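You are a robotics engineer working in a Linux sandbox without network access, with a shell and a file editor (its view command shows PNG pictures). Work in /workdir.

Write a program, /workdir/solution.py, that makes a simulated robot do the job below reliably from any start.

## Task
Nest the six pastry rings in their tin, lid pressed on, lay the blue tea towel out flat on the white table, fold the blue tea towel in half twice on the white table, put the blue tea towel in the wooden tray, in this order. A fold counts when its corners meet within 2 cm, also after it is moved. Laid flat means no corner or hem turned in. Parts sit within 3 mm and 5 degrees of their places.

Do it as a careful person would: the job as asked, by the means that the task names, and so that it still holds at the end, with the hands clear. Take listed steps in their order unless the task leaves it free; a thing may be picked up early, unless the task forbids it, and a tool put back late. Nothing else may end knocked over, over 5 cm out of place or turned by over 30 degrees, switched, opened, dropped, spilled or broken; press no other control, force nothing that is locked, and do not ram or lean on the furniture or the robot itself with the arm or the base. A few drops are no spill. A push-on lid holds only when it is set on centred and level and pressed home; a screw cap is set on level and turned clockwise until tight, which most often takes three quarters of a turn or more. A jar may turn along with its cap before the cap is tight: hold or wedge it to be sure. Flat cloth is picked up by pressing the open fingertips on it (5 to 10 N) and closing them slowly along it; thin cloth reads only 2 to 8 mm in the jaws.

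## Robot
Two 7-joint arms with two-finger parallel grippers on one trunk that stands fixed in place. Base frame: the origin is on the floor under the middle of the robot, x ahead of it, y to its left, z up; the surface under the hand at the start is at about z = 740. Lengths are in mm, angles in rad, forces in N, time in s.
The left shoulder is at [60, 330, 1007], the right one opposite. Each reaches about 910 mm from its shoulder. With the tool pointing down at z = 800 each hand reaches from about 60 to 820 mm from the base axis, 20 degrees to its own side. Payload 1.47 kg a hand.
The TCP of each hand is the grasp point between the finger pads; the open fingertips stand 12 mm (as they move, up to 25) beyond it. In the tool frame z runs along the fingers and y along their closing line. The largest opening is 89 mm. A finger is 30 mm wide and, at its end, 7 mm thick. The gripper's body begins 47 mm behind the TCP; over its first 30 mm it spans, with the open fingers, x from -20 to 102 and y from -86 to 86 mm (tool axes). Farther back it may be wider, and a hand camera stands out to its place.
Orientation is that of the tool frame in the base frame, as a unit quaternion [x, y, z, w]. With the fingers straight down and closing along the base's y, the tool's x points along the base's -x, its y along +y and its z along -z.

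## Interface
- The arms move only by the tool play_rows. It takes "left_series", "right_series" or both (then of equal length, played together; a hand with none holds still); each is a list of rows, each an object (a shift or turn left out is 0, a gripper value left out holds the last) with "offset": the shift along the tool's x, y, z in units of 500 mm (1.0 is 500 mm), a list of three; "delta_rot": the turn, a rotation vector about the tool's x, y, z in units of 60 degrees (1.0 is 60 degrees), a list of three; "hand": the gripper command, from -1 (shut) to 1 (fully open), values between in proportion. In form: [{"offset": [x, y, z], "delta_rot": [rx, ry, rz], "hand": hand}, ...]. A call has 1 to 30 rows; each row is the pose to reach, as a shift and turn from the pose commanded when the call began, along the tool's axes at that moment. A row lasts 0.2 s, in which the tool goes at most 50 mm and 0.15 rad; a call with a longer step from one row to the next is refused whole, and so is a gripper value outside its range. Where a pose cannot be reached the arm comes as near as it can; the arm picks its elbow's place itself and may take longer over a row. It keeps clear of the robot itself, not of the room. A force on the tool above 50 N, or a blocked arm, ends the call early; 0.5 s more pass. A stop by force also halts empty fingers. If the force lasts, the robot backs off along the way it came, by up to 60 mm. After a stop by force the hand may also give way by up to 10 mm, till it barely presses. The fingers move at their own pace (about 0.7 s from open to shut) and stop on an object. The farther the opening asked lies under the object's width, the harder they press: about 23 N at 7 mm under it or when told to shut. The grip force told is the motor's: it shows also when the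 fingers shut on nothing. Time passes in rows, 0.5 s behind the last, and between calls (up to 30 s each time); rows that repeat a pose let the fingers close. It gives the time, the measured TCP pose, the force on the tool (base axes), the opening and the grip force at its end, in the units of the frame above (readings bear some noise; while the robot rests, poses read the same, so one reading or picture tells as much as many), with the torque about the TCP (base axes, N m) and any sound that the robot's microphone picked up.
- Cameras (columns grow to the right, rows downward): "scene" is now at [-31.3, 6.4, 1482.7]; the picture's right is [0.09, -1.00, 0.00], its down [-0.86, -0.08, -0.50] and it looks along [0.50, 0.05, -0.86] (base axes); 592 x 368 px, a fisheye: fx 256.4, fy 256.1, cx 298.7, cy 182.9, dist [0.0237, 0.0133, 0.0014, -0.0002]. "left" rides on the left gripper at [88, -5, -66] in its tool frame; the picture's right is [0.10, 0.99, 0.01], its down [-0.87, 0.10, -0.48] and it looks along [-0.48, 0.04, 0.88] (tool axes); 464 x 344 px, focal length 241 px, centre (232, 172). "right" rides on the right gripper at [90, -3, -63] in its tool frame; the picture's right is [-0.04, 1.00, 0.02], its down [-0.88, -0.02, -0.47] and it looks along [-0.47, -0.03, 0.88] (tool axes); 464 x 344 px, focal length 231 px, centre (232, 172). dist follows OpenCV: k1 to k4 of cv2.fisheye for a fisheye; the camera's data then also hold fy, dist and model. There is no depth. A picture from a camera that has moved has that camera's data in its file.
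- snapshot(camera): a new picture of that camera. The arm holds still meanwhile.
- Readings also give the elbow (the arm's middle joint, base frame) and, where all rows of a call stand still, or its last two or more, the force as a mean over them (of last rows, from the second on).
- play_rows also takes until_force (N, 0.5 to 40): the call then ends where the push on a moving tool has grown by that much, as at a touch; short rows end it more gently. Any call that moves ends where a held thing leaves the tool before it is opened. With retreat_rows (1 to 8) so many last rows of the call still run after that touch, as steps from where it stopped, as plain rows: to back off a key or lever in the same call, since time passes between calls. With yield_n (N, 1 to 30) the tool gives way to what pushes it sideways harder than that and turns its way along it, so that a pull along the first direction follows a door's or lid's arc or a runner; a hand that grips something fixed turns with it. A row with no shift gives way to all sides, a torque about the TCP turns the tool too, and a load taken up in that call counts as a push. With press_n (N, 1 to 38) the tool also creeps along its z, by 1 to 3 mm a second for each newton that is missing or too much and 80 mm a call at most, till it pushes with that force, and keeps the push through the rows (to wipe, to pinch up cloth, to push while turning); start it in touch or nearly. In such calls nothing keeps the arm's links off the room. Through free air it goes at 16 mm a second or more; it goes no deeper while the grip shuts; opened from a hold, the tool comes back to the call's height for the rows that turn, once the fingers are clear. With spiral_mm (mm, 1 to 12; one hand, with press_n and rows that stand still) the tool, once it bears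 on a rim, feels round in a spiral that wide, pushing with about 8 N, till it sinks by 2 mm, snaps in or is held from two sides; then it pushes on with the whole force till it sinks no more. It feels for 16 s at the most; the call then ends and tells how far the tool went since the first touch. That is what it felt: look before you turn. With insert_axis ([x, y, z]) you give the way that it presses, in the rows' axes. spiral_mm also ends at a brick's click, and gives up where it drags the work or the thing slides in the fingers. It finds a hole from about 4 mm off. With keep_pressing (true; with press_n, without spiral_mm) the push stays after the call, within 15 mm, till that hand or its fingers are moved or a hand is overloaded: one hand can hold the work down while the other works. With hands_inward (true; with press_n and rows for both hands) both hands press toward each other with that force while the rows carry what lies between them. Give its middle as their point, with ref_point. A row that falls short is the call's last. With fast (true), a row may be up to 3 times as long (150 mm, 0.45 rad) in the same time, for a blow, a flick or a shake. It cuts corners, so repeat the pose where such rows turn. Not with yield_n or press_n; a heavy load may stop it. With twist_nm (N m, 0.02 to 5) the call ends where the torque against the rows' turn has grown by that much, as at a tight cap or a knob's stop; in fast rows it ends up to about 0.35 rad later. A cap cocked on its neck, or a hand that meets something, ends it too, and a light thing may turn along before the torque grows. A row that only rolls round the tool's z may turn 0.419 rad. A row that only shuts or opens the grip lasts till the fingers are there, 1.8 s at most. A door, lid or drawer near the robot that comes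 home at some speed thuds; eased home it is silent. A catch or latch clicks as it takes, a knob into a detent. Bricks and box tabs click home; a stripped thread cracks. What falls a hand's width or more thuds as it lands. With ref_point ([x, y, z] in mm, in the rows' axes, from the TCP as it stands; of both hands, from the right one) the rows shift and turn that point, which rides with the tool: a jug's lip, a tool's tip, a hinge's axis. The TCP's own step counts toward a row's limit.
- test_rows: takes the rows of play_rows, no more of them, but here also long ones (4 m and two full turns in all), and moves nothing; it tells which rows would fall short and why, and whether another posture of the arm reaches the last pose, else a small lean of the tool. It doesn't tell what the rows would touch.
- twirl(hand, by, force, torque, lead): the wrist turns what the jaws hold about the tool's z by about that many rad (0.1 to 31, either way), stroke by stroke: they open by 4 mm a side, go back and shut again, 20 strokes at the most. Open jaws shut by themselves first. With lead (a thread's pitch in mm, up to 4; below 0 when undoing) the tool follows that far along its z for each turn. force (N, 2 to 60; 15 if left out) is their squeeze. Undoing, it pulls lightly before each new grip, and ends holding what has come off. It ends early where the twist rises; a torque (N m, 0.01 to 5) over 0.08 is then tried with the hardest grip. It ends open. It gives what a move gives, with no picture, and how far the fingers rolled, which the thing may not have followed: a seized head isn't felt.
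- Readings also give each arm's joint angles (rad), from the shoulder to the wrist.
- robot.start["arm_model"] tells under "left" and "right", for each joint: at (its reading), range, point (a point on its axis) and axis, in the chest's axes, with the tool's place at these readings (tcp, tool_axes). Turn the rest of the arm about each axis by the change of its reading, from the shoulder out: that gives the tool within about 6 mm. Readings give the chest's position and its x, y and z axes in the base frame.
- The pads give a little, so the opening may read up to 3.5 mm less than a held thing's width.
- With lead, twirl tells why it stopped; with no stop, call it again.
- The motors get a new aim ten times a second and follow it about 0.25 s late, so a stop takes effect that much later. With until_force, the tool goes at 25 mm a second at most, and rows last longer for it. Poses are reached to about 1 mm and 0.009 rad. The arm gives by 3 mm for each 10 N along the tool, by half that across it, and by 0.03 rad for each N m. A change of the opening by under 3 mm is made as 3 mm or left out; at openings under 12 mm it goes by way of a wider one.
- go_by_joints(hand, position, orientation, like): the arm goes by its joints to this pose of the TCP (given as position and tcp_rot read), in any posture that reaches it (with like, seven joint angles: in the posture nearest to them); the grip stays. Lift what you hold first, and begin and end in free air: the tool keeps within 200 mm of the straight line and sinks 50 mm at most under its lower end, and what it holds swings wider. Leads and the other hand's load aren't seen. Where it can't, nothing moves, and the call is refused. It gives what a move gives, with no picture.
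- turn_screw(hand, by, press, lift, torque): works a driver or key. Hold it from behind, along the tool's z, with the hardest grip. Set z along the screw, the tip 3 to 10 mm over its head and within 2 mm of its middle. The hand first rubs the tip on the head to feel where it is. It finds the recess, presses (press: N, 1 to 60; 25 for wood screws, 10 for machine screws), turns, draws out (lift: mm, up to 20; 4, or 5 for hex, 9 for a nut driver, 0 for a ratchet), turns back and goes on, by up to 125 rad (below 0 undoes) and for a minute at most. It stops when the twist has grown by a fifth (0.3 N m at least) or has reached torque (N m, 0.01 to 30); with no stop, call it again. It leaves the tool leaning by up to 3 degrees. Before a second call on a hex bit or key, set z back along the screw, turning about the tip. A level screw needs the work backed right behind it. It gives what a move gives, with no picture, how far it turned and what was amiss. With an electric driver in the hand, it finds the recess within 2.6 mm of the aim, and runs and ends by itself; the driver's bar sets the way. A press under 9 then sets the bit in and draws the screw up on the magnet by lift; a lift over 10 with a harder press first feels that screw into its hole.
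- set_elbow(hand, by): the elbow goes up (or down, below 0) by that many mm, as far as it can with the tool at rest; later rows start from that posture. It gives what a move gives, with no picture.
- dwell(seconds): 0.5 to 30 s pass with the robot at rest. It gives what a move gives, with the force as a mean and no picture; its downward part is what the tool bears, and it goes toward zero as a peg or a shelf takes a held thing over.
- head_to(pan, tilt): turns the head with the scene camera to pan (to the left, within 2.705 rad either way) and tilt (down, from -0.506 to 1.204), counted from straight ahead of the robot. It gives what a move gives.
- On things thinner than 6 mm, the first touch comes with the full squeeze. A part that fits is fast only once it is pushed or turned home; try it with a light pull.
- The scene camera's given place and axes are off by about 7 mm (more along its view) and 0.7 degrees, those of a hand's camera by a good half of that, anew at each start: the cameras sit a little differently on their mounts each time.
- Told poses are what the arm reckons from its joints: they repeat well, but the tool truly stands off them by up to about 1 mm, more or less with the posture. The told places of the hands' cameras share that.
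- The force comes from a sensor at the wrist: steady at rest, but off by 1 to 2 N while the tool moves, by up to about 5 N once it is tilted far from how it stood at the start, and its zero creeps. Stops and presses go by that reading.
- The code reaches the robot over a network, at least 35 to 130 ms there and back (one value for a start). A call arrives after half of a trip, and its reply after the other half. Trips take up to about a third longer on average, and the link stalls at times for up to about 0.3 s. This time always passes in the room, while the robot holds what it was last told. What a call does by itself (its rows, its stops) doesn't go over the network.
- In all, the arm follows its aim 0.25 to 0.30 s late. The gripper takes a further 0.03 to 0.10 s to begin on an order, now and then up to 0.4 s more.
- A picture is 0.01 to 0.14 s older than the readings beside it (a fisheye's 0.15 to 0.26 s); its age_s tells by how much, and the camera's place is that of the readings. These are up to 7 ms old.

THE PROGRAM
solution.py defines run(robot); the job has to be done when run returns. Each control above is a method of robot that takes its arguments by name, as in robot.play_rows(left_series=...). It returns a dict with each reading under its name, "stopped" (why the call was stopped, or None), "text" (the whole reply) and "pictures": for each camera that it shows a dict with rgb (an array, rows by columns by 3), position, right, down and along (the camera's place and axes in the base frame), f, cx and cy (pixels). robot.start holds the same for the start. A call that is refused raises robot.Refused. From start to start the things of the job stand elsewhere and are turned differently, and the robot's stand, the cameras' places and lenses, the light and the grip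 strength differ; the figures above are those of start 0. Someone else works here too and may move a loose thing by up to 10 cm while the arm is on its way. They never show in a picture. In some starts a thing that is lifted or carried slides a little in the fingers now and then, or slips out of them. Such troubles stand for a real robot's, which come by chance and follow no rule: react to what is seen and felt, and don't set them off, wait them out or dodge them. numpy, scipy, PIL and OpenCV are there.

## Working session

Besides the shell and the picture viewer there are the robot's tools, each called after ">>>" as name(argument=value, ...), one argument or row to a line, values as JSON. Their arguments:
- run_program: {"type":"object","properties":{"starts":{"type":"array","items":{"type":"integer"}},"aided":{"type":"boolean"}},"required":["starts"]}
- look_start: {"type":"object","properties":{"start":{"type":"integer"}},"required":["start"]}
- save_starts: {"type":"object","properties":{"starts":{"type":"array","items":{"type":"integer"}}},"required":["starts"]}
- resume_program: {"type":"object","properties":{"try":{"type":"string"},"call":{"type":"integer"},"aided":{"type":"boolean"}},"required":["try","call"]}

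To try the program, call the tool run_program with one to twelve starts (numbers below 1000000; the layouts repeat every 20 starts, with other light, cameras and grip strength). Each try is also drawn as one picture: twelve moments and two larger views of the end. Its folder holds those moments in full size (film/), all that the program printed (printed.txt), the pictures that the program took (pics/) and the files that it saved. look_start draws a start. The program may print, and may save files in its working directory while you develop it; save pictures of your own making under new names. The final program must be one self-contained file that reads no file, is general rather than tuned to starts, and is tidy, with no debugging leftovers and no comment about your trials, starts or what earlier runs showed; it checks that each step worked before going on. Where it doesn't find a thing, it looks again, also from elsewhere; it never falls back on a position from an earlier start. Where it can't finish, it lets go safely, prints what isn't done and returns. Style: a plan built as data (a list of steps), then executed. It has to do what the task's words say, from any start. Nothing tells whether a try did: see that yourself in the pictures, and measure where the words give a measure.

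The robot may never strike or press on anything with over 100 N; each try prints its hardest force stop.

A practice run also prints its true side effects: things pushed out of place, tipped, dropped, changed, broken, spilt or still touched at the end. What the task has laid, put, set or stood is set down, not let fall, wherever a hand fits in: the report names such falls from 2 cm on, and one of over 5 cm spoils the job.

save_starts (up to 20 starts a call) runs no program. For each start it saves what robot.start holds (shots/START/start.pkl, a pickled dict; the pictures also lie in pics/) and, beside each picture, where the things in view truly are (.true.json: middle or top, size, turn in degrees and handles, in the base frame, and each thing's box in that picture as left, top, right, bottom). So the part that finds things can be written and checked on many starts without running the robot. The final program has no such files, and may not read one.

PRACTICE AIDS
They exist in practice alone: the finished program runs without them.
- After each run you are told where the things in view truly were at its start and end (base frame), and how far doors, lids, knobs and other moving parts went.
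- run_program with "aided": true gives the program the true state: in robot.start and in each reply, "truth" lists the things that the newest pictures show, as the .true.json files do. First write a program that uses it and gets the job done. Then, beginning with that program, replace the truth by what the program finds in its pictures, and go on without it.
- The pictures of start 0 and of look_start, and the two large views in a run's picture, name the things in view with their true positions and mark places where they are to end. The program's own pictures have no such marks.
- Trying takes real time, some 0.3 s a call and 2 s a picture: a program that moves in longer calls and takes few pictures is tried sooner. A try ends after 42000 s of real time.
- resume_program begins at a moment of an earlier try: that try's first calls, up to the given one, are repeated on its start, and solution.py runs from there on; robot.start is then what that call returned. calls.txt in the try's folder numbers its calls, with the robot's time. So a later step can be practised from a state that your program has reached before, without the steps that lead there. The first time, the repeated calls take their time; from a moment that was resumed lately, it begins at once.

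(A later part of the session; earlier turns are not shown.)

View /workdir/runs/145_start251/film.png

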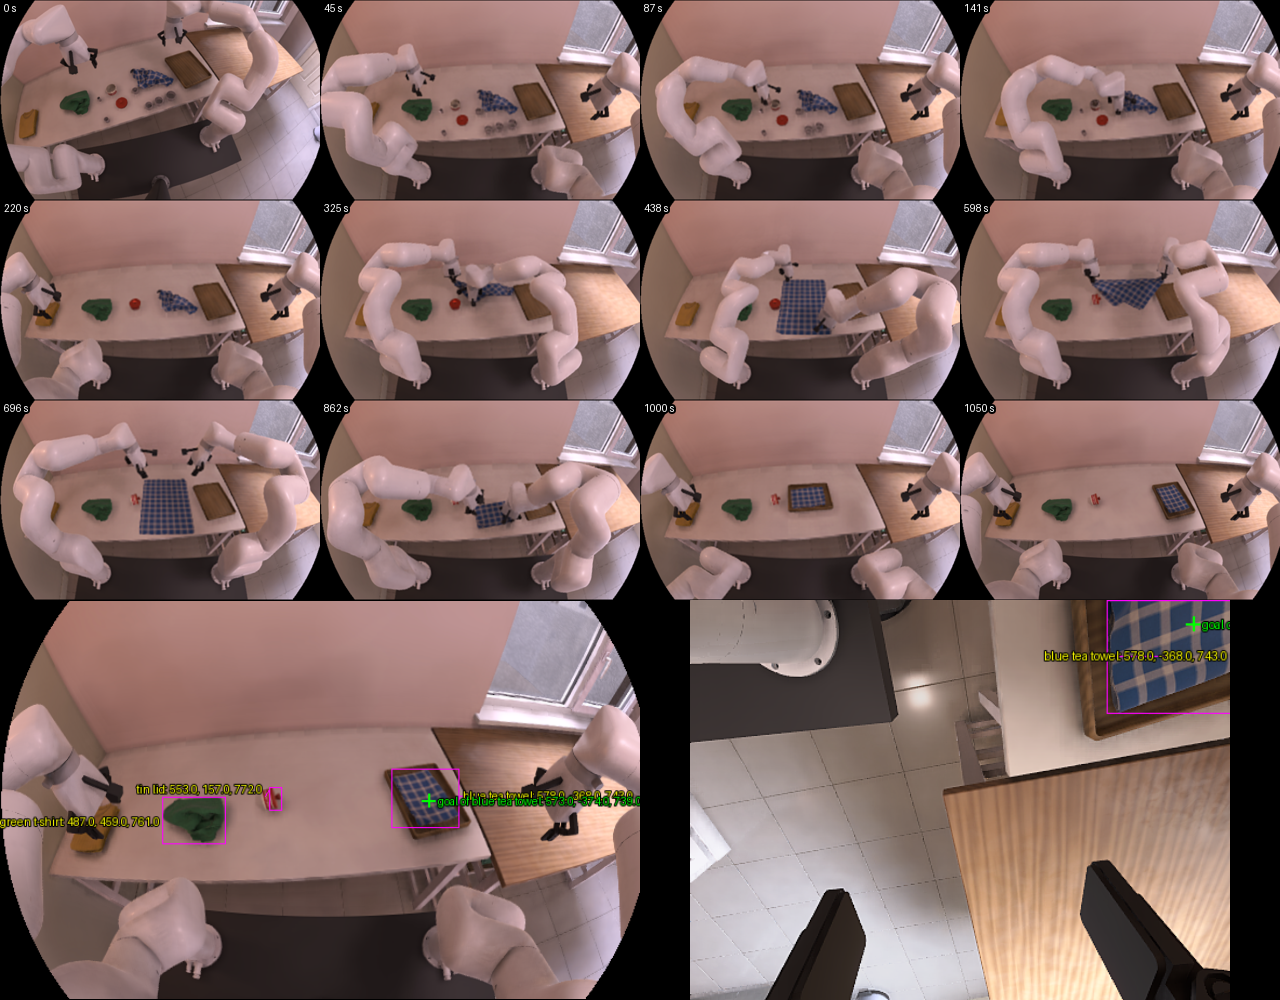

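```bash
cd /workdir && ls -l --time-style=full-iso runs/145_start*/film.png runs/145_start*/printed.txt | awk '{print $6,$7,$9}'; ls -l --time-style=full-iso dev/solution_145.py
```

```text
1970-01-01 00:00:00.000000000 runs/145_start248/film.png
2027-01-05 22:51:43.665997396 runs/145_start248/printed.txt
1970-01-01 00:00:00.000000000 runs/145_start249/film.png
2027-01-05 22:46:41.165982934 runs/145_start249/printed.txt
1970-01-01 00:00:00.000000000 runs/145_start250/film.png
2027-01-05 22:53:04.534001262 runs/145_start250/printed.txt
1970-01-01 00:00:00.000000000 runs/145_start251/film.png
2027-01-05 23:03:20.086030689 runs/145_start251/printed.txt
1970-01-01 00:00:00.000000000 runs/145_start252/film.png
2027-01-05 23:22:08.774668505 runs/145_start252/printed.txt
1970-01-01 00:00:00.000000000 runs/145_start253/film.png
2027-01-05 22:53:10.122001529 runs/145_start253/printed.txt
1970-01-01 00:00:00.000000000 runs/145_start254/film.png
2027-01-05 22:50:33.069994021 runs/145_start254/printed.txt
1970-01-01 00:00:00.000000000 runs/145_start255/film.png
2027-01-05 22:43:41.953974367 runs/145_start255/printed.txt
1970-01-01 00:00:00.000000000 runs/145_start256/film.png
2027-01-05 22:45:53.945980677 runs/145_start256/printed.txt
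1970-01-01 00:00:00.000000000 runs/145_start257/film.png
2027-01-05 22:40:54.873966379 runs/145_start257/printed.txt
1970-01-01 00:00:00.000000000 runs/145_start258/film.png
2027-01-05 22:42:40.909971449 runs/145_start258/printed.txt
1970-01-01 00:00:00.000000000 runs/145_start261/film.png
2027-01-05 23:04:02.858032734 runs/145_start261/printed.txt
-rw-r--r-- 1 agent agent 104338 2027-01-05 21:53:17.657829787 +0000 dev/solution_145.py
```

```bash
cd /workdir && printf 'def run(robot):\n    print("no moves")\n' > solution.py
```

```text
(no output)
```

>>> resume_program(
  try="145_start251",
  call=1,
)

```text
start 251: the program ran to its end; ended at 1 s after 0 calls; force stops 0; side effects: none; picture: runs/146_start251/film.png
truly, at the start (base frame, mm): smallest pastry ring middle [465.0, 265.0, 748.0], turned -40.0 degrees; very small pastry ring middle [307.0, 222.0, 748.0], turned -88.0 degrees; small pastry ring middle [463.0, 19.0, 748.0], turned -161.0 degrees; medium pastry ring middle [334.0, -43.0, 748.0], turned 29.0 degrees; large pastry ring middle [349.0, -108.0, 748.0], turned 42.0 degrees; largest pastry ring middle [367.0, -189.0, 748.0], turned -27.0 degrees; tin lid middle [405.0, 120.0, 747.0], turned 2.0 degrees; blue tea towel middle [547.0, -86.0, 754.0], its own corners [[629.0, 32.0, 735.0], [657.0, -62.0, 734.0], [446.0, -185.0, 734.0], [561.0, -93.0, 792.0]], 20% lying open; white table top [611.0, 288.0, 733.0], turned -85.0 degrees; linen tray top [567.0, -378.0, 739.0], turned -78.0 degrees; wooden tray middle [567.0, -378.0, 748.0], turned -78.0 degrees; ring tin middle [513.0, 174.0, 752.0], turned -108.0 degrees; green t-shirt middle [487.0, 459.0, 761.0], its own corners (two of the hem, then the upper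 outer ends) [[544.0, 405.0, 735.0], [453.0, 435.0, 734.0], [546.0, 523.0, 734.0], [533.0, 479.0, 770.0]], the middle of its top edge [522.0, 487.0, 762.0], 22% lying open
truly, at the end (base frame, mm): smallest pastry ring middle [465.0, 265.0, 748.0], turned -40.0 degrees; very small pastry ring middle [307.0, 222.0, 748.0], turned -88.0 degrees; small pastry ring middle [463.0, 19.0, 748.0], turned -161.0 degrees; medium pastry ring middle [334.0, -43.0, 748.0], turned 29.0 degrees; large pastry ring middle [349.0, -108.0, 748.0], turned 42.0 degrees; largest pastry ring middle [367.0, -189.0, 748.0], turned -27.0 degrees; tin lid middle [405.0, 120.0, 747.0], turned 2.0 degrees; blue tea towel middle [547.0, -86.0, 754.0], its own corners [[629.0, 32.0, 735.0], [657.0, -62.0, 734.0], [446.0, -185.0, 734.0], [561.0, -93.0, 792.0]], 20% lying open; white table top [611.0, 288.0, 733.0], turned -85.0 degrees; linen tray top [567.0, -378.0, 739.0], turned -78.0 degrees; wooden tray middle [567.0, -378.0, 748.0], turned -78.0 degrees; ring tin middle [513.0, 174.0, 752.0], turned -108.0 degrees; green t-shirt middle [487.0, 459.0, 761.0], its own corners (two of the hem, then the upper outer ends) [[544.0, 405.0, 735.0], [453.0, 435.0, 734.0], [546.0, 523.0, 734.0], [533.0, 479.0, 770.0]], the middle of its top edge [522.0, 487.0, 762.0], 22% lying open
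no moves
```

```bash
cd /workdir && cp dev/solution_145.py solution.py
```

```text
(no output)
```

```bash
cd /workdir && cat > dev/sheetp.py <<'E'
import sys,glob
from PIL import Image,ImageDraw
d=sys.argv[1]; out=sys.argv[2]; ids=sys.argv[3:]
fs=[glob.glob('runs/%s/pics/%03d_*.png'%(d,int(i)))[0] for i in ids]
W,H=464,344; n=3
im=Image.new('RGB',(W*n,H*((len(fs)+n-1)//n)))
for k,f in enumerate(fs):
    p=Image.open(f).convert('RGB'); p.thumbnail((W,H)); ImageDraw.Draw(p).text((4,4),f.split('/')[-1],fill=(255,255,0)); im.paste(p,(W*(k%n),H*(k//n)))
im.save(out)
E
python dev/sheetp.py 145_start251 view/a251.png 262 263 269 312 313 316 317 329 330; sed -n 225,275p runs/145_start251/calls.txt | tr '\n' ';'; grep -n "def lane_sides" -B3 -A40 solution.py
```

```text
225 411.0 s play_rows;226 411.1 s snapshot;227 411.2 s snapshot;228 414.7 s play_rows;229 417.4 s play_rows;230 418.4 s play_rows;231 420.7 s play_rows;232 420.8 s snapshot;233 420.9 s snapshot;234 425.4 s play_rows;235 427.9 s play_rows;236 430.8 s play_rows;237 433.1 s play_rows;238 437.5 s play_rows;239 440.0 s play_rows;240 443.5 s play_rows;241 444.9 s play_rows;242 447.3 s play_rows;243 447.4 s snapshot;244 447.6 s snapshot;245 448.9 s play_rows;246 449.0 s snapshot;247 449.1 s snapshot;248 451.8 s play_rows;249 451.9 s snapshot;250 453.4 s play_rows;251 453.5 s snapshot;252 457.2 s play_rows;253 457.4 s snapshot;254 459.0 s play_rows;255 459.1 s snapshot;256 461.5 s play_rows;257 461.6 s snapshot;258 463.2 s play_rows;259 463.3 s snapshot;260 467.0 s play_rows;261 467.1 s snapshot;262 468.7 s play_rows;263 468.9 s snapshot;264 471.8 s play_rows;265 475.2 s play_rows;266 476.9 s play_rows;267 478.1 s play_rows;268 479.5 s play_rows;269 479.6 s snapshot;270 481.3 s play_rows;271 481.6 s snapshot;272 484.2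 s play_rows;273 484.4 s snapshot;274 484.5 s snapshot;275 485.8 s play_rows;949-    def off_tray(self, xy):
950-        return (np.abs(self.tray.local(xy)) - np.divide(TRAY_SIZE, 2)).max(axis=-1)
951-
952:    def lane_sides(self):
953-        """Where the free lane between the tin and the tray ends, on the left and on the right."""
954-        return (self.table.local(self.tin.centre)[1] - LID_RADIUS,
955-                self.table.local(self.tray.place(rectangle(TRAY_SIZE)))[:, 1].max())
956-
957-    def room(self, xy, without=None):
958-        """How far places lie from the cloths, the tray and the parts."""
959-        xy = np.asarray(xy)
960-        gaps = [self.grid.sample(ndimage.distance_transform_edt(~self.cloth) * self.grid.cell, xy), self.off_tray(xy)]
961-        gaps += [np.linalg.norm(xy - part.centre, axis=-1) - part.radius for part in self.parts if part is not without]
962-        return np.min(gaps, axis=0)
963-
964-    def bare_spot(self, near):
965-        """A free place on the table that both hands reach."""
966-        xy = self.grid.xy.reshape(-1, 2)
967-        stretch = np.max([np.linalg.norm(xy - SHOULDER[hand], axis=1) for hand in HANDS], axis=0)
968-        room = np.minimum(self.room(xy), self.table.local(xy)[:, 0] - 10)
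969-        effort = 0.05 * np.linalg.norm(xy - near, axis=1) + np.maximum(stretch - EASY_REACH + 20, 0)
970-        return xy[np.argmax(np.minimum(room, 70) - effort)]
971-
972-    def touch_table(self):
973-        rig, spot = self.rig, self.bare_spot(self.table.place((150, 0)))
974-        self.park("right")
975-        self.travel({"left": tips_at(spot, self.z + 30, np.pi / 2)}, opening=0)
976-        for rise, step in ((0, 2.5), (4, 1.0)):
977-            rig.shift(["left"], z=rise)
978-            if rig.go("left", tips_at(spot, self.z - 25, np.pi / 2), step=step, until_force=3):
979-                raise Stuck("the table was not felt")
980-        felt = rig.position("left")[2] - fingertip(0)
981-        if abs(felt - self.z) > 18:
982-            raise Stuck("something lay where the table was to be felt")
983-        self.z = felt
984-
985-    def find_tray(self):
986-        """Find the tray, roughly from the head and then closely from the right hand; gives the close picture."""
987-        guesses = [Frame(self.table.place((depth, side)), self.table.yaw + yaw) for depth in range(140, 540, 20)
988-                   for side in range(-800, 200, 20) for yaw in np.arange(-0.3, 1.9, 0.15)]
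989-        self.park(*HANDS)
990-        return self.look_at_tray(find_tray(self.rig.look("scene"), self.z, guesses)[0])
991-
992-    def look_at_tray(self, expected):
```

View /workdir/view/a251.png

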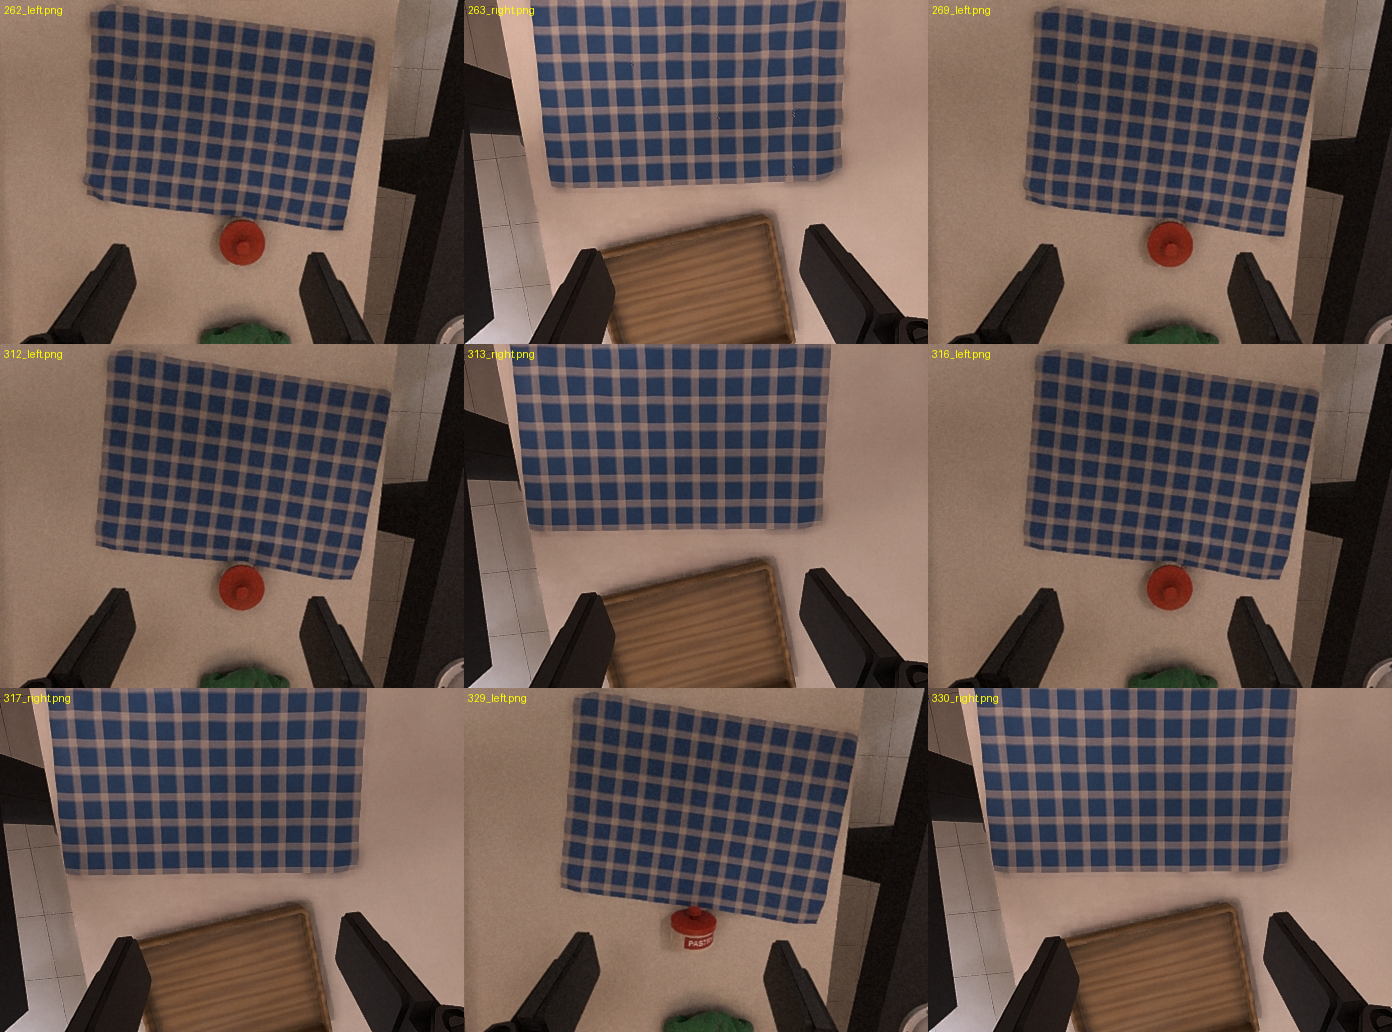

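```bash
cd /workdir && cat runs/145_start251/pics/262_left.json; echo; sed -n 1,215p solution.py
```

```text
{"position": [551.7, 29.8, 1106.8], "right": [-0.9917, -0.1283, 0.0061], "down": [-0.1271, 0.9867, 0.1011], "along": [-0.0189, 0.0995, -0.9949], "f": 214.0, "cx": 232.0, "cy": 172.0, "age_s": 0.093}
"""Nest six pastry rings in their tin, close it, then spread, fold and put away a tea towel.

Lengths are in mm, angles in rad and forces in N; places are in the robot's base frame.
"""
from contextlib import suppress
from dataclasses import dataclass
from functools import cached_property, partial
from typing import Callable, Optional

import cv2
import numpy as np
from scipy import ndimage, optimize, signal
from scipy.spatial.distance import cdist
from scipy.spatial.transform import Rotation

HANDS = ("left", "right")
SIDE = {"left": 1, "right": -1}
OTHER = {"left": "right", "right": "left"}
SHOULDER = {hand: np.array([60.0, 330.0 * SIDE[hand]]) for hand in HANDS}
EASY_REACH = 630.0  # from the shoulder, seen from above, with the tool pointing down
FULL_REACH = 690.0
LEAST_REACH = 215.0  # from either shoulder to a wrist
SHOULDER_Z = 1007.0
ARM_LENGTH = 636.0  # from the shoulder to the wrist's bend, a little short of straight
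WRIST_CRANK = 76.0
WRIST_LENGTH = 247.0
WRIST_RANGE = 2.85
OPEN = 89.0
FINGER_WIDTH = 30.0
FINGER_THICKNESS = 7.0
ROUGH_TABLE_Z = 740.0

RING_NAMES = ("largest", "large", "medium", "small", "very small", "smallest")
RING_RADII = (29.5, 25.7, 21.9, 18.1, 14.3, 10.5)
RING_HEIGHT = 30.0
WALL = 1.8
TIN_RADIUS = 34.1
TIN_HEIGHT = 37.0
TIN_FLOOR = 4.0
LID_RADIUS = 37.0
LID_HEIGHT = 9.0
LID_SEAT = 30.0  # the height of the lid's lower edge on the closed tin
KNOB_RADIUS = 11.0
TRAY_SIZE = (300.0, 230.0)
TRAY_HEIGHT = 30.0
TRAY_FLOOR = 6.0
TRAY_WALL = 8.0
TOWEL_LENGTH = 470.0
TOWEL_WIDTH = 330.0
TOWEL_ROWS = 12  # of blue squares, each with a pale stripe on one side
STRIPE = 0.3  # the stripe's share of a row


class Stuck(Exception):
    """A step cannot be finished."""


# ---------------------------------------------------------------- geometry


def unit(vector):
    return np.asarray(vector, float) / (np.linalg.norm(vector) + 1e-12)


def distance(a, b):
    return float(np.linalg.norm(np.subtract(a, b)))


def heading(angle):
    return np.stack([np.cos(angle), np.sin(angle)], axis=-1)


def bearing(vector):
    return float(np.arctan2(vector[1], vector[0]))


def wrap(angle, period=2 * np.pi):
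    return (angle + period / 2) % period - period / 2


def at(xy, z):
    """Points of the plane, raised to the height z."""
    xy = np.asarray(xy, float)[..., :2]
    return np.concatenate([xy, np.broadcast_to(z, xy.shape[:-1])[..., None]], axis=-1)


def turn(vector):
    return Rotation.from_rotvec(vector).as_matrix()


def turn_vector(matrix):
    return Rotation.from_matrix(matrix).as_rotvec()


def pose(xy, z, yaw, lean=(0.0, 0.0)):
    """A tool pose: fingers down, the camera behind them looking toward yaw, then swung by lean."""
    return np.array([xy[0], xy[1], z, yaw, lean[0], lean[1]], float)


def tool_axes(tool):
    return turn([tool[5], -tool[4], 0]) @ turn([0, 0, tool[3]]) @ np.diag([-1.0, 1.0, -1.0])


def shifted(tool, xy=(0.0, 0.0), z=0.0):
    return tool + pose(xy, z, 0.0)


def fingertip(opening):
    """How far the fingertips stand beyond the TCP: they swing on links of 55 mm."""
    return float(np.sqrt(55.0 ** 2 - (opening / 2 - 9.0) ** 2) - 30.0)


class Grid:
    """A patch of a level plane as an array: rows run along x, columns along y."""

    def __init__(self, low, high, cell):
        self.low = np.asarray(low, float)[:2]
        self.cell = cell
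        self.shape = tuple(np.round((np.asarray(high)[:2] - self.low) / cell).astype(int) + 1)
        self.xy = self.place(np.moveaxis(np.indices(self.shape), 0, -1))

    @classmethod
    def around(cls, centre, half, cell):
        centre = np.asarray(centre, float)[:2]
        return cls(centre - half, centre + half, cell)

    def place(self, index):
        return self.low + np.asarray(index) * self.cell

    def index(self, xy):
        return (np.asarray(xy)[..., :2] - self.low) / self.cell

    def sample(self, values, xy):
        index = np.moveaxis(np.atleast_2d(self.index(xy)), -1, 0)
        return ndimage.map_coordinates(values.astype(np.float32), index, order=1)


# ---------------------------------------------------------------- pictures


class View:
    """A picture with its camera; `error` is the mount's shift and turn in the camera's axes."""

    def __init__(self, picture, error=None):
        self.picture = picture
        self.rgb = picture["rgb"].astype(np.float32)
        self.usable = np.ones(self.rgb.shape[:2], np.float32)
        self.white = None
        self.correct(np.zeros(6) if error is None else error)

    def correct(self, error):
        told = np.array([self.picture[axis] for axis in ("right", "down", "along")], float)
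        self.position = np.asarray(self.picture["position"], float) + error[:3] @ told
        self.axes = turn(error[3:]) @ told

    def project(self, points):
        picture = self.picture
        x, y, z = np.moveaxis((points - self.position) @ self.axes.T, -1, 0)
        if picture.get("model") == "fisheye":
            off_axis = np.hypot(x, y) + 1e-9
            angle = np.arctan2(off_axis, z)
            scale = angle * np.polyval([*picture["dist"][::-1], 1.0], angle ** 2) / off_axis
        else:
            scale = 1.0 / np.maximum(z, 1.0)
        return np.stack([picture["cx"] + picture["f"] * scale * x,
                         picture["cy"] + picture.get("fy", picture["f"]) * scale * y], axis=-1)

    def sample(self, points, image=None):
        """Colours at a two-dimensional array of points, and which of them are in plain view."""
        pixels = self.project(points).astype(np.float32)
        values = cv2.remap(self.rgb if image is None else image, pixels, None, cv2.INTER_CUBIC,
                           borderMode=cv2.BORDER_REPLICATE)
        return values, cv2.remap(self.usable, pixels, None, cv2.INTER_LINEAR) > 0.99

    def tints(self):
        """Images of redness and blueness against green, both zero for the table's own colour."""
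        white = table_white(self) if self.white is None else self.white
        logs = np.log(cv2.GaussianBlur(self.rgb, (0, 0), 0.7) / white + 0.08).astype(np.float32)
        return logs[..., 0] - logs[..., 1], logs[..., 2] - logs[..., 1]

    def hide_gripper(self, tcp, axes, opening, margin):
        inner, tip = opening / 2, fingertip(opening)
        boxes = [((-15, 15), (inner, inner + 8), (-40, tip)),
                 ((-16, 16), (inner, inner + 13), (-40, tip - 11)),
                 ((-20, 20), (inner, inner + 36), (-70, tip - 50)),
                 ((-20, 22), (0, 86), (-70, -44))]
        for xs, ys, zs in boxes:
            spans = [(low - margin, high + margin) for low, high in (xs, ys, zs)]
            corners = np.stack(np.meshgrid(*spans), axis=-1).reshape(-1, 3)
            for side in (1, -1):
                pixels = self.project(tcp + (corners * [1, side, 1]) @ axes.T)
                cv2.fillConvexPoly(self.usable, cv2.convexHull(pixels.astype(np.int32)), 0)


def brightness(colours):
    return np.log(np.maximum(colours.mean(axis=-1), 0) + 25.0)


def table_white(view):
    """The table's colour: that of the picture's bright, even parts."""
    light = ndimage.gaussian_filter(brightness(view.rgb), 1.5)
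    even = (ndimage.maximum_filter(light, 15) - ndimage.minimum_filter(light, 15) < 0.1) & (view.usable > 0)
    even &= light > np.percentile(light, 40)
    return np.median(view.rgb[even if even.sum() > 200 else light >= np.percentile(light, 90)], axis=0)


def largest_patch(mask):
    labels, count = ndimage.label(mask)
    return labels == 1 + np.bincount(labels.ravel())[1:].argmax() if count else mask


# ---------------------------------------------------------------- how the hand cameras sit

# A finger's outline as its camera sees it: two ends of each edge and the way out of the finger,
# in tool axes, counted from the middle of the pad's tip.
```

```bash
cd /workdir && cat src/35_arms.py src/40_rig.py
```

```text
# ---------------------------------------------------------------- what the arms can do


def wrist_from(hand, tool):
    """Where the tool's wrist is, from this hand's shoulder."""
    return tool[:3] - WRIST_LENGTH * tool_axes(tool)[:, 2] - at(SHOULDER[hand], SHOULDER_Z)


def arm_slack(hand, tool, bend=1):
    """How much farther the arm could stretch, with its wrist bent down (1) or turned over (-1)."""
    wrist = wrist_from(hand, tool)
    crank = unit(np.cross(tool_axes(tool)[:, 2], [-wrist[1], wrist[0], 0]))
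    return ARM_LENGTH - float(np.linalg.norm(wrist - bend * WRIST_CRANK * crank))


def shoulder_room(tool):
    return min(np.linalg.norm(wrist_from(hand, tool)) for hand in HANDS) - LEAST_REACH


def tips_at(xy, z, yaw, lean=(0.0, 0.0), opening=0.0):
    """The pose that puts the middle between the fingertips at a place."""
    tool = pose(xy, z, yaw, lean)
    tool[:3] -= fingertip(opening) * tool_axes(tool)[:, 2]
    return tool


def reaching(hand, xy, z, yaw, lean=(0.0, 0.0), bend=1):
    """Like tips_at, with the fingers leaning outward, or back from the shoulders, as far as it takes to get there."""
    cramped = shoulder_room(tips_at(xy, z, yaw, lean)) < 0
    way = heading(np.pi) if cramped else unit(np.subtract(xy[:2], SHOULDER[hand]))
    tools = [tips_at(xy, z, yaw, lean + extra * way) for extra in np.arange(0, 1.3, 0.025)]
    return max(tools, key=lambda tool: min(shoulder_room(tool) if cramped else arm_slack(hand, tool, bend), 0.0))


def within_wrist(hand, xy, yaw):
    """The nearest yaw that the wrist can take at this place."""
    middle = bearing(np.subtract(xy[:2], SHOULDER[hand])) + SIDE[hand] * np.pi
    return float(np.clip(yaw, middle - WRIST_RANGE, middle + WRIST_RANGE))


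def yaw_choices(hand, xy, yaw, period=np.pi):
    """The yaws that are the same to the jaws and that the wrist can take."""
    yaws = yaw + period * np.arange(-round(12 / period), round(12 / period) + 1)
    return [choice for choice in yaws if within_wrist(hand, xy, choice) == choice]


# ---------------------------------------------------------------- the robot


class Rig:
    """The robot, moved by tool poses in the base frame."""

    def __init__(self, robot):
        self.robot = robot
        self.now = robot.start
        self.mount = {}
        self.white = {}
        self.aim = {}
        for hand in HANDS:
            outward = bearing(self.position(hand)[:2] - SHOULDER[hand])
            wrist = self.now[f"{hand}_joint angles"][-1] + np.pi
            self.aim[hand] = self.measured(hand, outward + SIDE[hand] * wrist)

    def position(self, hand):
        return np.array(self.now[f"{hand}_position"], float)

    def axes(self, hand):
        return Rotation.from_quat(self.now[f"{hand}_tcp_rot"]).as_matrix()

    def opening(self, hand):
        return float(self.now[f"{hand}_gripper_width"])

    def force(self, hand):
        return np.array(self.now[f"{hand}_contact_force"], float)

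    def measured(self, hand, near_yaw=None):
        near_yaw = self.aim[hand][3] if near_yaw is None else near_yaw
        axes = self.axes(hand)
        lean = unit(axes[:2, 2]) * np.arccos(np.clip(-axes[2, 2], -1, 1))
        yaw = bearing(turn([-lean[1], lean[0], 0]) @ -axes[:, 0])
        position = self.position(hand)
        return pose(position, position[2], near_yaw + wrap(yaw - near_yaw), lean)

    def call(self, control, **arguments):
        try:
            reply = getattr(self.robot, control)(**arguments)
        except self.robot.Refused as refusal:
            raise Stuck(f"the robot refused: {refusal}") from refusal
        if "left_position" in reply:
            self.now = reply
        return reply

    def look(self, camera):
        picture = self.call("snapshot", camera=camera)["pictures"][camera]
        view = View(picture, self.mount.get(camera))
        view.white = self.white.get(camera)
        if camera in self.mount:
            view.hide_gripper(self.position(camera), self.axes(camera), self.opening(camera), 1.5)
        return view

    def rows(self, hand, path, opening):
        """Rows for these poses; the opening is one for all of them, or a run that ends with the last."""
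        origin, axes = self.aim[hand][:3], tool_axes(self.aim[hand])
        rows = [{"offset": ((tool[:3] - origin) @ axes / 500).tolist(),
                 "delta_rot": (turn_vector(axes.T @ tool_axes(tool)) * 3 / np.pi).tolist()}
                for tool in path]
        if opening is not None:
            for row, width in zip(rows, np.pad(np.atleast_1d(opening), (len(rows), 0), "edge")[-len(rows):]):
                row["hand"] = float(np.clip(2 * width / OPEN - 1, -1, 1))
        return rows

    def paths(self, goals, step, hold=0):
        """Rows' poses through each hand's waypoints, at most `step` apart and in time with each other."""
        corners = np.array([np.vstack([self.aim[hand], goals[hand]]) for hand in goals])
        legs = []
        for start, end in zip(np.moveaxis(corners, 1, 0), np.moveaxis(corners, 1, 0)[1:]):
            way = np.linalg.norm((end - start).reshape(-1, 2, 3), axis=-1) / [step, 0.12]
            legs.extend(np.linspace(start, end, max(int(np.ceil(way.max() - 1e-6)), 1) + 1)[1:])
        return dict(zip(goals, np.moveaxis(np.array(legs + legs[-1:] * hold), 1, 0)))

    def move(self, goals, step=45.0, hold=0, opening=None, **options):
        """Take the hands through their waypoints; True unless they were stopped or fell well short."""
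        paths, relaxed = self.paths(goals, step, hold), False
        for _ in range(12):
            series = {f"{hand}_series": self.rows(hand, path, opening)[:30] for hand, path in paths.items()}
            reply = self.call("play_rows", **series, **options)
            early = reply["stopped"] or "out of reach" in reply["text"]
            misses = np.max([self.off(hand, path[:30]) for hand, path in paths.items()], axis=0)
            last = misses.argmin() if early else len(misses) - 1
            for hand, path in paths.items():
                self.aim[hand] = path[last].copy()
                self.follow(hand, 0.0 if early else 2.5)
            short = early and misses[last] > 12
            if reply["stopped"] or (short and relaxed):
                break
            if short:
                self.relax(HANDS, 0.0)
                relaxed = True
            rest = {hand: path[last if short else last + 1:] for hand, path in paths.items()}
            if not any(map(len, rest.values())):
                return True
            paths = self.paths(rest, step)
        return False

    def off(self, hand, tools):
        """How far the hand is from each of these poses; a turn counts as the way of a point 100 mm out."""
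        gaps = tools - self.measured(hand)
        return np.linalg.norm(np.hstack([gaps[:, :3], 100 * wrap(gaps[:, 3:])]), axis=1)

    def follow(self, hand, slack):
        """Rows count from the commanded pose: where the tool is not there, count from the tool."""
        measured = self.measured(hand)
        for part, limit in ((slice(0, 3), slack), (slice(3, 6), 0.02)):
            if distance(measured[part], self.aim[hand][part]) > limit:
                self.aim[hand][part] = measured[part]

    def relax(self, hands, drift=60.0):
        """Unwind arms that are free to swing, and raise elbows that have drifted aside."""
        for hand in hands:
            joints, tool = self.now[f"{hand}_joint angles"], self.measured(hand)
            free = self.opening(hand) > OPEN / 2 and tool[2] > ROUGH_TABLE_Z + 100
            if free and (abs(joints[2]) > 0.45 or abs(joints[4]) > 1.0):
                outward = SIDE[hand] * bearing(wrist_from(hand, tool))
                easy = [-outward, -0.4, 0.0, joints[3], 0.0, 1.3, float(SIDE[hand] * tool[3] - outward - np.pi)]
                with suppress(Stuck):
                    self.call("go_by_joints", hand=hand, position=self.now[f"{hand}_position"],
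                              orientation=self.now[f"{hand}_tcp_rot"], like=easy)
                    self.follow(hand, 0.0)
        self.raise_elbows(hands, drift)

    def raise_elbows(self, hands, drift=60.0):
        """Elbows that have sunk to a side get in the way of the trunk and of the other arm."""
        for hand in hands:
            aside = heading(bearing(wrist_from(hand, self.aim[hand])) + np.pi / 2)
            if abs((self.now[f"{hand}_elbow"][:2] - SHOULDER[hand]) @ aside) > drift:
                with suppress(Stuck):
                    self.call("set_elbow", hand=hand, by=200)

    def go(self, hand, *waypoints, **options):
        return self.move({hand: waypoints}, **options)

    def shift(self, hands, xy=(0.0, 0.0), z=0.0, **options):
        return self.move({hand: shifted(self.aim[hand], xy, z) for hand in hands}, **options)

    def grip(self, hands, opening):
        self.shift(hands, opening=opening)
```

```bash
cd /workdir && sed -n 905,948p solution.py; sed -n 992,1308p solution.py
```

```text
    def park(self, *hands):
        goals = {hand: pose((250, 480 * SIDE[hand]), 1080, SIDE[hand] * np.pi / 2) for hand in hands}
        if any(distance(self.rig.aim[hand][:3], goals[hand][:3]) > 20 for hand in hands):
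            self.travel(goals, opening=OPEN)
            self.rig.relax(hands)

    def sweep(self, depths):
        """Pictures from both hands as they pass along the table."""
        views = {hand: [] for hand in HANDS}
        for depth, way in zip(depths, (1, -1)):
            for middle in (155, 5, -145)[::way]:
                self.rig.move({hand: reaching(hand, self.table.place((depth, middle + 175 * SIDE[hand])),
                                              self.z + 175, SIDE[hand] * np.pi / 2) for hand in HANDS}, hold=1)
                for hand in HANDS:
                    views[hand].append(self.rig.look(hand))
        return views

    def calibrate(self):
        """Find how the hand cameras sit, from their own fingers against the table."""
        fits = {hand: [] for hand in HANDS}
        for depth, middle in ((90, 155), (90, 5), (180, 80), (240, -60)):
            self.travel({hand: pose(self.table.place((depth, middle + 175 * SIDE[hand])), self.z + 200,
                                    SIDE[hand] * np.pi / 2) for hand in HANDS}, opening=OPEN)
            for hand in HANDS:
                view = self.rig.look(hand)
                fits[hand].append(fit_mount(view, self.rig.position(hand), self.rig.axes(hand), self.rig.opening(hand)))
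                self.rig.mount[hand] = max(fits[hand], key=lambda fit: fit[1])[0]
            if all(max(share for _, share in fits[hand]) > 0.9 for hand in HANDS):
                break

    def note(self, views):
        """Take stock of the parts and of the cloths in a sweep's pictures."""
        parts, votes = [], np.zeros(self.grid.shape)
        for view in views["left"] + views["right"]:
            below = view.position[:2] + 110 * unit(view.axes[2, :2])
            parts += spot_parts(view, Grid.around(below, 230, 1.0), self.z)
            red, blue = view.tints()
            dyed, seen = view.sample(at(self.grid.xy, self.z + 20), np.maximum(blue, 0) - red)
            votes += np.where(dyed > 0.22, 1.0, -1.0) * seen
        self.parts = [part for part in distinct(parts) if self.table.local(part.centre)[0] > -20]
        self.cloth = ndimage.binary_opening(ndimage.binary_closing(votes > 0, iterations=3), iterations=2)
        self.cloth &= self.table.local(self.grid.xy)[..., 0] > 30

    def look_at_tray(self, expected):
        stand = expected.place((0, 70))
        yaw = within_wrist("right", stand, expected.yaw - np.pi / 2)
        self.travel({"right": reaching("right", stand, self.z + 230, yaw)}, hold=1, opening=OPEN)
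        view = self.rig.look("right")
        guesses = [Frame(origin, expected.yaw) for origin in Grid.around(expected.origin, 25, 25).xy.reshape(-1, 2)]
        tray, score = find_tray(view, self.z, guesses)
        if score < 0.4:
            raise Stuck("the tray was not found")
        self.tray = tray
        return view

    def explore(self):
        self.rig.call("head_to", pan=0.0, tilt=0.9)
        self.park(*HANDS)
        self.table = find_front_edge([self.rig.look("scene")], self.z)
        self.find_tray()
        self.calibrate()
        views = self.sweep(SWEEPS[0])
        self.rig.white = {hand: np.median([table_white(view) for view in views[hand]], axis=0) for hand in HANDS}
        self.note(views)
        self.touch_table()
        self.table = find_front_edge(views["left"] + views["right"], self.z)
        self.note(views)


# ---------------------------------------------------------------- the rings and the lid

GRIP_DEPTH = 9.0
CARRY = 45.0  # a carried part's lower edge, over the table
AHEAD = 50.0  # the TCP stands this far beyond a part that its camera looks at
TIN_YAW = np.pi / 2
CENTRED = 1.6


class TinWork:
    """Nests the rings and closes the tin. The left hand does it; the right one hands over far parts."""

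    def __init__(self, bench):
        self.bench, self.rig = bench, bench.rig
        self.tin = None
        self.known = {}  # by radius: each part where it was first seen or last held
        self.lid_lifted = False
        self.hollow = np.zeros(2)  # the innermost ring's centre, from the tin's

    def grip_yaw(self, hand, part):
        """The yaw at which the fingers, and the camera's view, are freest of the part's neighbours."""
        half = grip_radius(part.radius)
        fingers = [(x, side * (half + y)) for x in (-15, 0, 15) for y in (2, 10, 22) for side in (1, -1)]
        yaws = np.array(yaw_choices(hand, part.centre, self.rig.aim[hand][3], np.pi / 12))
        room = self.bench.room([Frame(part.centre, yaw).place(fingers + [(-half - 30, 0)]) for yaw in yaws], part)
        room = np.minimum(room, 12)
        return yaws[np.argmax(room.min(axis=1) + room.mean(axis=1) - np.abs(yaws - self.rig.aim[hand][3]))]

    def inspect(self, part):
        """Look at a part from close by: the part as it is now, and the hand that stands over it."""
        bench = self.bench
        for _ in range(3):
            hand = hand_for(part)
            yaw = TIN_YAW if part.radius == TIN_RADIUS else self.grip_yaw(hand, part)
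            bench.park(OTHER[hand])
            bench.travel({hand: reaching(hand, part.centre + 0.7 * AHEAD * heading(yaw), bench.z + 90, yaw)}, opening=OPEN)
            expected = part
            seen = spot_parts(self.rig.look(hand), Grid.around(expected.centre, 150, 0.7), bench.z)
            part = min(seen, key=lambda other: distance(other.centre, expected.centre), default=None)
            bench.parts = distinct(seen + [old for old in bench.parts if distance(old.centre, expected.centre) > 55])
            if part is None or distance(part.centre, expected.centre) > 40:
                break
            if distance(part.centre, expected.centre) < 8 and part.radius == expected.radius and part in bench.parts:
                return part, hand
        return None, None

    def locate(self, radius):
        """The part with this radius, and the hand over it; the table is searched again if it has gone."""
        bench = self.bench
        for part in sorted(bench.parts, key=lambda part: -part.score):
            self.known.setdefault(part.radius, part)
        for depths in (None, *SWEEPS):
            if depths:
                bench.park(*HANDS)
                views = bench.sweep(depths)
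                bench.note(views)
                if all(part.radius != radius or part.score < 0.8 for part in bench.parts):
                    if radius in RING_RADII and radius in self.known:
                        self.stand_up(self.known[radius], views["left"] + views["right"])
                    elif radius == TIN_RADIUS and self.lid_lifted:
                        self.uncover(self.known[LID_RADIUS])
            tried = []
            for _ in range(4):
                likely = [part for part in bench.parts if abs(part.radius - radius) < 5
                          and (part.radius == LID_RADIUS) == (radius == LID_RADIUS)
                          and all(distance(part.centre, place) > 15 for place in tried)]
                if likely:
                    best = max(likely, key=lambda part: part.score - 0.15 * abs(part.radius - radius))
                    tried.append(best.centre)
                    part, hand = self.inspect(best)
                    if part and part.radius == radius:
                        return part, hand
        raise Stuck("a part was not found")

    def holding(self, hand, radius):
        return -4.5 < self.rig.opening(hand) - 2 * grip_radius(radius) < 2.5

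    def grip_pose(self, radius, xy, lift, yaw):
        """The pose that holds a part with its lower edge this far over the table."""
        tips = LID_HEIGHT + 4 if radius == LID_RADIUS else RING_HEIGHT - GRIP_DEPTH
        return tips_at(xy, self.bench.z + lift + tips, yaw, opening=2 * grip_radius(radius))

    def pick(self, hand, part, grip, gap=13.0):
        rig, width = self.rig, 2 * grip_radius(part.radius)
        self.known[part.radius] = part
        self.lid_lifted |= part.radius == LID_RADIUS
        rig.go(hand, shifted(grip, z=60), shifted(grip, z=GRIP_DEPTH + 16), step=25, opening=width + gap)
        if not rig.go(hand, grip, step=5, until_force=6):
            raise Stuck("the fingers met something beside a part")
        rig.grip([hand], width - 8)
        if not self.holding(hand, part.radius):
            rig.grip([hand], width + 13)
        rig.go(hand, shifted(grip, z=CARRY), step=20)
        if not self.holding(hand, part.radius):
            raise Stuck("a part was not in the grip")

    def carry(self, hand, part, xy, yaw):
        """Carry a part low over the table, round the cloths and away from the edge."""
        bench, start, goal = self.bench, self.rig.aim[hand], self.grip_pose(part.radius, xy, CARRY, yaw)
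        bends = Grid.around((start + goal) / 2, 180, 30).xy.reshape(-1, 2)
        ways = np.concatenate([np.linspace(start[:2], bends, 15), np.linspace(bends, goal[:2], 15)])
        gaps = bench.grid.sample(ndimage.distance_transform_edt(~bench.cloth) * bench.grid.cell, ways)
        crowded = np.maximum(part.radius + 25 - np.minimum(gaps, bench.table.local(ways)[..., 0]), 0).sum(axis=0)
        bend = (start + goal) / 2
        bend[:2] = bends[np.argmin(crowded + np.linalg.norm(np.diff(ways, axis=0), axis=-1).sum(axis=0))]
        arrived = self.rig.go(hand, bend, goal, step=30, hold=1)
        part.centre = self.rig.position(hand)[:2]
        if not (arrived and self.holding(hand, part.radius)):
            raise Stuck("a part did not arrive in the grip")

    def set_down(self, hand, part):
        self.carry(hand, part, self.bench.bare_spot(part.centre), SIDE[hand] * np.pi / 2)
        self.land(hand, part)

    def land(self, hand, part):
        self.rig.shift([hand], z=-CARRY - 1, step=4, until_force=3)
        self.rig.grip([hand], 2 * grip_radius(part.radius) + 13)
        self.rig.shift([hand], z=60)

    def stand_up(self, ring, views):
        """If a ring lies on its side near where it was lost, take it with leaning fingers and swing it upright."""
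        bench = self.bench
        for half, cell in ((160, 2.5), (8, 1.0)):
            places = Grid.around(ring.centre, half, cell).xy.reshape(-1, 2)
            free = (bench.room(places) > ring.radius - 5) & (bench.table.local(places)[:, 0] > 5)
            ring, axis = find_toppled(views, places[free], bench.z, ring.radius)
        if ring.score < 0.22:
            return
        hand, width = hand_for(ring), 2 * ring.radius
        yaw = min(yaw_choices(hand, ring.centre, axis),
                  key=lambda yaw: abs(distance(ring.centre - 100 * heading(yaw), SHOULDER[hand]) - 430))
        grip = tips_at(ring.centre - 2 * heading(yaw), bench.z + max(ring.radius - 8, 8), yaw, 0.38 * heading(yaw), width)
        bench.park(OTHER[hand])
        bench.travel({hand: shifted(grip, z=70)}, opening=OPEN)
        self.pick(hand, ring, grip, 24)
        ring.centre, yaw = bench.bare_spot(ring.centre), SIDE[hand] * np.pi / 2
        bench.travel({hand: tips_at(ring.centre, bench.z + CARRY + 13, yaw, -heading(yaw), width)}, step=25)
        self.land(hand, ring)
        bench.parts.append(ring)

    def uncover(self, lid):
        """If the lid lies loose on the tin near where it was lost, put it back on the table."""
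        bench = self.bench
        bench.park("right")
        for _ in range(3):
            bench.travel({"left": reaching("left", lid.centre + 15 * heading(TIN_YAW), bench.z + 125, TIN_YAW)}, opening=OPEN)
            lid = find_lid(self.rig.look("left"), Grid.around(lid.centre, 150, 0.7), bench.z + LID_SEAT + 3)
        if lid.score > 0.6:
            bench.parts = [lid, Part(lid.centre, TIN_RADIUS, lid.score)]
            self.pick("left", lid, self.grip_pose(LID_RADIUS, lid.centre, TIN_HEIGHT, TIN_YAW), 24)
            self.set_down("left", lid)

    def fetch(self, radius):
        """Bring a part over the tin in the left hand."""
        self.tin = self.tin or self.locate(TIN_RADIUS)[0]
        part, hand = self.locate(radius)
        self.pick(hand, part, self.grip_pose(radius, part.centre, 0, self.rig.aim[hand][3]))
        if hand == "right":
            self.set_down(hand, part)
            return self.fetch(radius)
        self.carry(hand, part, self.tin.centre + AHEAD * heading(TIN_YAW), TIN_YAW)
        centre, score = trace_tin(self.rig.look(hand), self.tin.centre, self.bench.z, 4.0)
        if score < 0.37:
            self.set_down(hand, part)
            raise Stuck("the tin was no longer in its place")
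        self.tin.centre = centre
        return part

    def lower_into_tin(self, part, entry, seat, lift, slack):
        """Let a part in at one place and down to another; False if it left the grip. If it jams, it is put back."""
        rig = self.rig
        over, inside, down = (self.grip_pose(part.radius, xy, height, TIN_YAW) for xy, height in
                              ((entry, TIN_HEIGHT + 5), (entry, max(lift, RING_HEIGHT - 2)), (seat, lift)))
        rig.go("left", shifted(over, z=3), step=25)
        rig.follow("left", 0.0)
        rig.go("left", over, inside, down, step=3, until_force=4)
        if not self.holding("left", part.radius):
            return False
        if rig.position("left")[2] > down[2] + slack:
            rig.go("left", shifted(over, z=3), step=20)
            self.set_down("left", part)
            raise Stuck("a part did not go into its place")
        self.bench.parts.remove(part)
        return True

    def fish_out(self, radius):
        """If a ring sticks up over the tin's rim, cocked or on top of the others, put it back on the table."""
        rig, widths = self.rig, np.linspace(OPEN, 2 * radius - 8, 14)
        for yaw in (TIN_YAW, 2 * TIN_YAW):
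            jaws = [tips_at(self.tin.centre, self.bench.z + TIN_HEIGHT + 2, yaw, opening=width) for width in widths]
            self.bench.travel({"left": shifted(jaws[0], z=45)}, opening=OPEN)
            if rig.go("left", jaws[0], step=4, until_force=4):
                rig.go("left", *jaws, opening=widths)
            rig.shift(["left"], z=55, step=10)
            if self.holding("left", radius):
                self.bench.parts.append(Part(self.tin.centre, radius, 1.0))
                return self.set_down("left", self.bench.parts[-1])

    def look_at_tin(self):
        place = self.tin.centre + AHEAD * heading(TIN_YAW)
        self.rig.go("left", shifted(self.rig.aim["left"], z=20), pose(place, self.bench.z + 95, TIN_YAW), step=30, hold=1)
        return self.rig.look("left")

    def measure_nested(self, radius):
        """Whether this ring is the innermost one on the tin's floor; notes where it stands."""
        view = self.look_at_tin()
        self.tin.centre, _ = trace_tin(view, self.tin.centre, self.bench.z, 5.0)
        traces = {size: trace_nested(view, self.tin.centre, size, self.bench.z + TIN_FLOOR)
                  for size in RING_RADII if 0 <= size - radius < 5}
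        centre, score = traces[radius]
        nested = score >= max(0.17, *(other for _, other in traces.values()))
        if nested:
            self.hollow = centre - self.tin.centre
        return nested

    def centre_ring(self, radius, overshoot):
        """Dip a corner of the shut fingers into the innermost ring and push it to the middle."""
        tilt, depth, ahead = 0.75, 3.0, heading(TIN_YAW)
        section = Frame(np.zeros(2), TIN_YAW).place(rectangle((2 * depth, 2 * FINGER_THICKNESS)))
        push = -unit(self.hollow)
        reach = overshoot + min(np.sqrt((corner @ push) ** 2 + (radius - WALL) ** 2 - corner @ corner) - corner @ push
                                for corner in section)

        def corner_at(offset, z):
            middle = self.tin.centre + offset + FINGER_WIDTH / 2 * np.cos(tilt) * -ahead
            top = self.bench.z + TIN_FLOOR + RING_HEIGHT
            return tips_at(middle, top + z + FINGER_WIDTH / 2 * np.sin(tilt), TIN_YAW, -tilt * ahead)

        self.rig.go("left", corner_at(self.hollow, 25), corner_at(self.hollow, 8), opening=0)
        self.rig.follow("left", 0.0)
        self.rig.go("left", corner_at(self.hollow, -depth), corner_at(reach * push, -depth), step=2, until_force=4)
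        self.rig.go("left", corner_at((reach - 1) * push, 25), step=15)

    def nest(self, radius):
        if self.tin is None:
            self.tin, _ = self.locate(TIN_RADIUS)
            nested = self.measure_nested(radius)
        else:
            nested = False
        if not nested:
            ring = self.fetch(radius)
            entry = self.tin.centre + self.hollow
            seat = entry - self.hollow * min(1.0, 1.0 / (np.linalg.norm(self.hollow) + 1e-9))
            fits = np.hypot(radius + 6 + FINGER_THICKNESS, FINGER_WIDTH / 2) < TIN_RADIUS - WALL
            tips = 1.0 + (TIN_FLOOR + RING_HEIGHT if fits else TIN_HEIGHT)
            self.lower_into_tin(ring, entry, seat, tips + GRIP_DEPTH - RING_HEIGHT, 8.0)
            self.rig.grip(["left"], 2 * radius + 5)
        for overshoot in (0.6, 1.1, 1.6, 1.0):
            if not self.measure_nested(radius):
                self.fish_out(radius)
                raise Stuck("the ring does not stand in the tin")
            if np.linalg.norm(self.hollow) < CENTRED:
                return
            self.centre_ring(radius, overshoot)
        raise Stuck("the ring stays off centre")

    def close(self):
        if self.tin is None:
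            self.nest(RING_RADII[-1])
        rig, lid = self.rig, self.fetch(LID_RADIUS)
        if not self.lower_into_tin(lid, self.tin.centre, self.tin.centre, LID_SEAT, 4.0):
            raise Stuck("the lid left the grip over the tin")
        for force in (14, 22, 30, 38, 38):
            rig.shift(["left"], hold=7, press_n=force)
            if "snap" in rig.now["text"]:
                break
        else:
            rig.shift(["left"], z=20, step=10)
            self.bench.parts.append(lid)
            self.set_down("left", lid)
            raise Stuck("the lid did not snap on")
        self.clear_lane()
        rig.grip(["left"], 45)
        rig.shift(["left"], z=60)

    def clear_lane(self):
        """Slide the closed tin a little aside if it leaves the towel too narrow a lane."""
        bench = self.bench
        bench.tin = self.tin
        lacking = min(TOWEL_WIDTH + 50 - np.subtract(*bench.lane_sides()), 36)
        if lacking > 5:
            self.tin.centre = self.tin.centre + lacking * bench.table.axes[1]
            self.rig.go("left", self.grip_pose(LID_RADIUS, self.tin.centre, LID_SEAT, TIN_YAW), step=3)

    def let_go(self):
        """Set down what a hand still holds, and forget where the tin stood."""
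        self.tin = None
        for hand in HANDS:
            if self.rig.now[f"{hand}_grasp_force"] > 5 and self.rig.opening(hand) > 10:
                self.rig.shift([hand], z=40)
                self.set_down(hand, Part(self.rig.position(hand)[:2], self.rig.opening(hand) / 2, 0.0))
```

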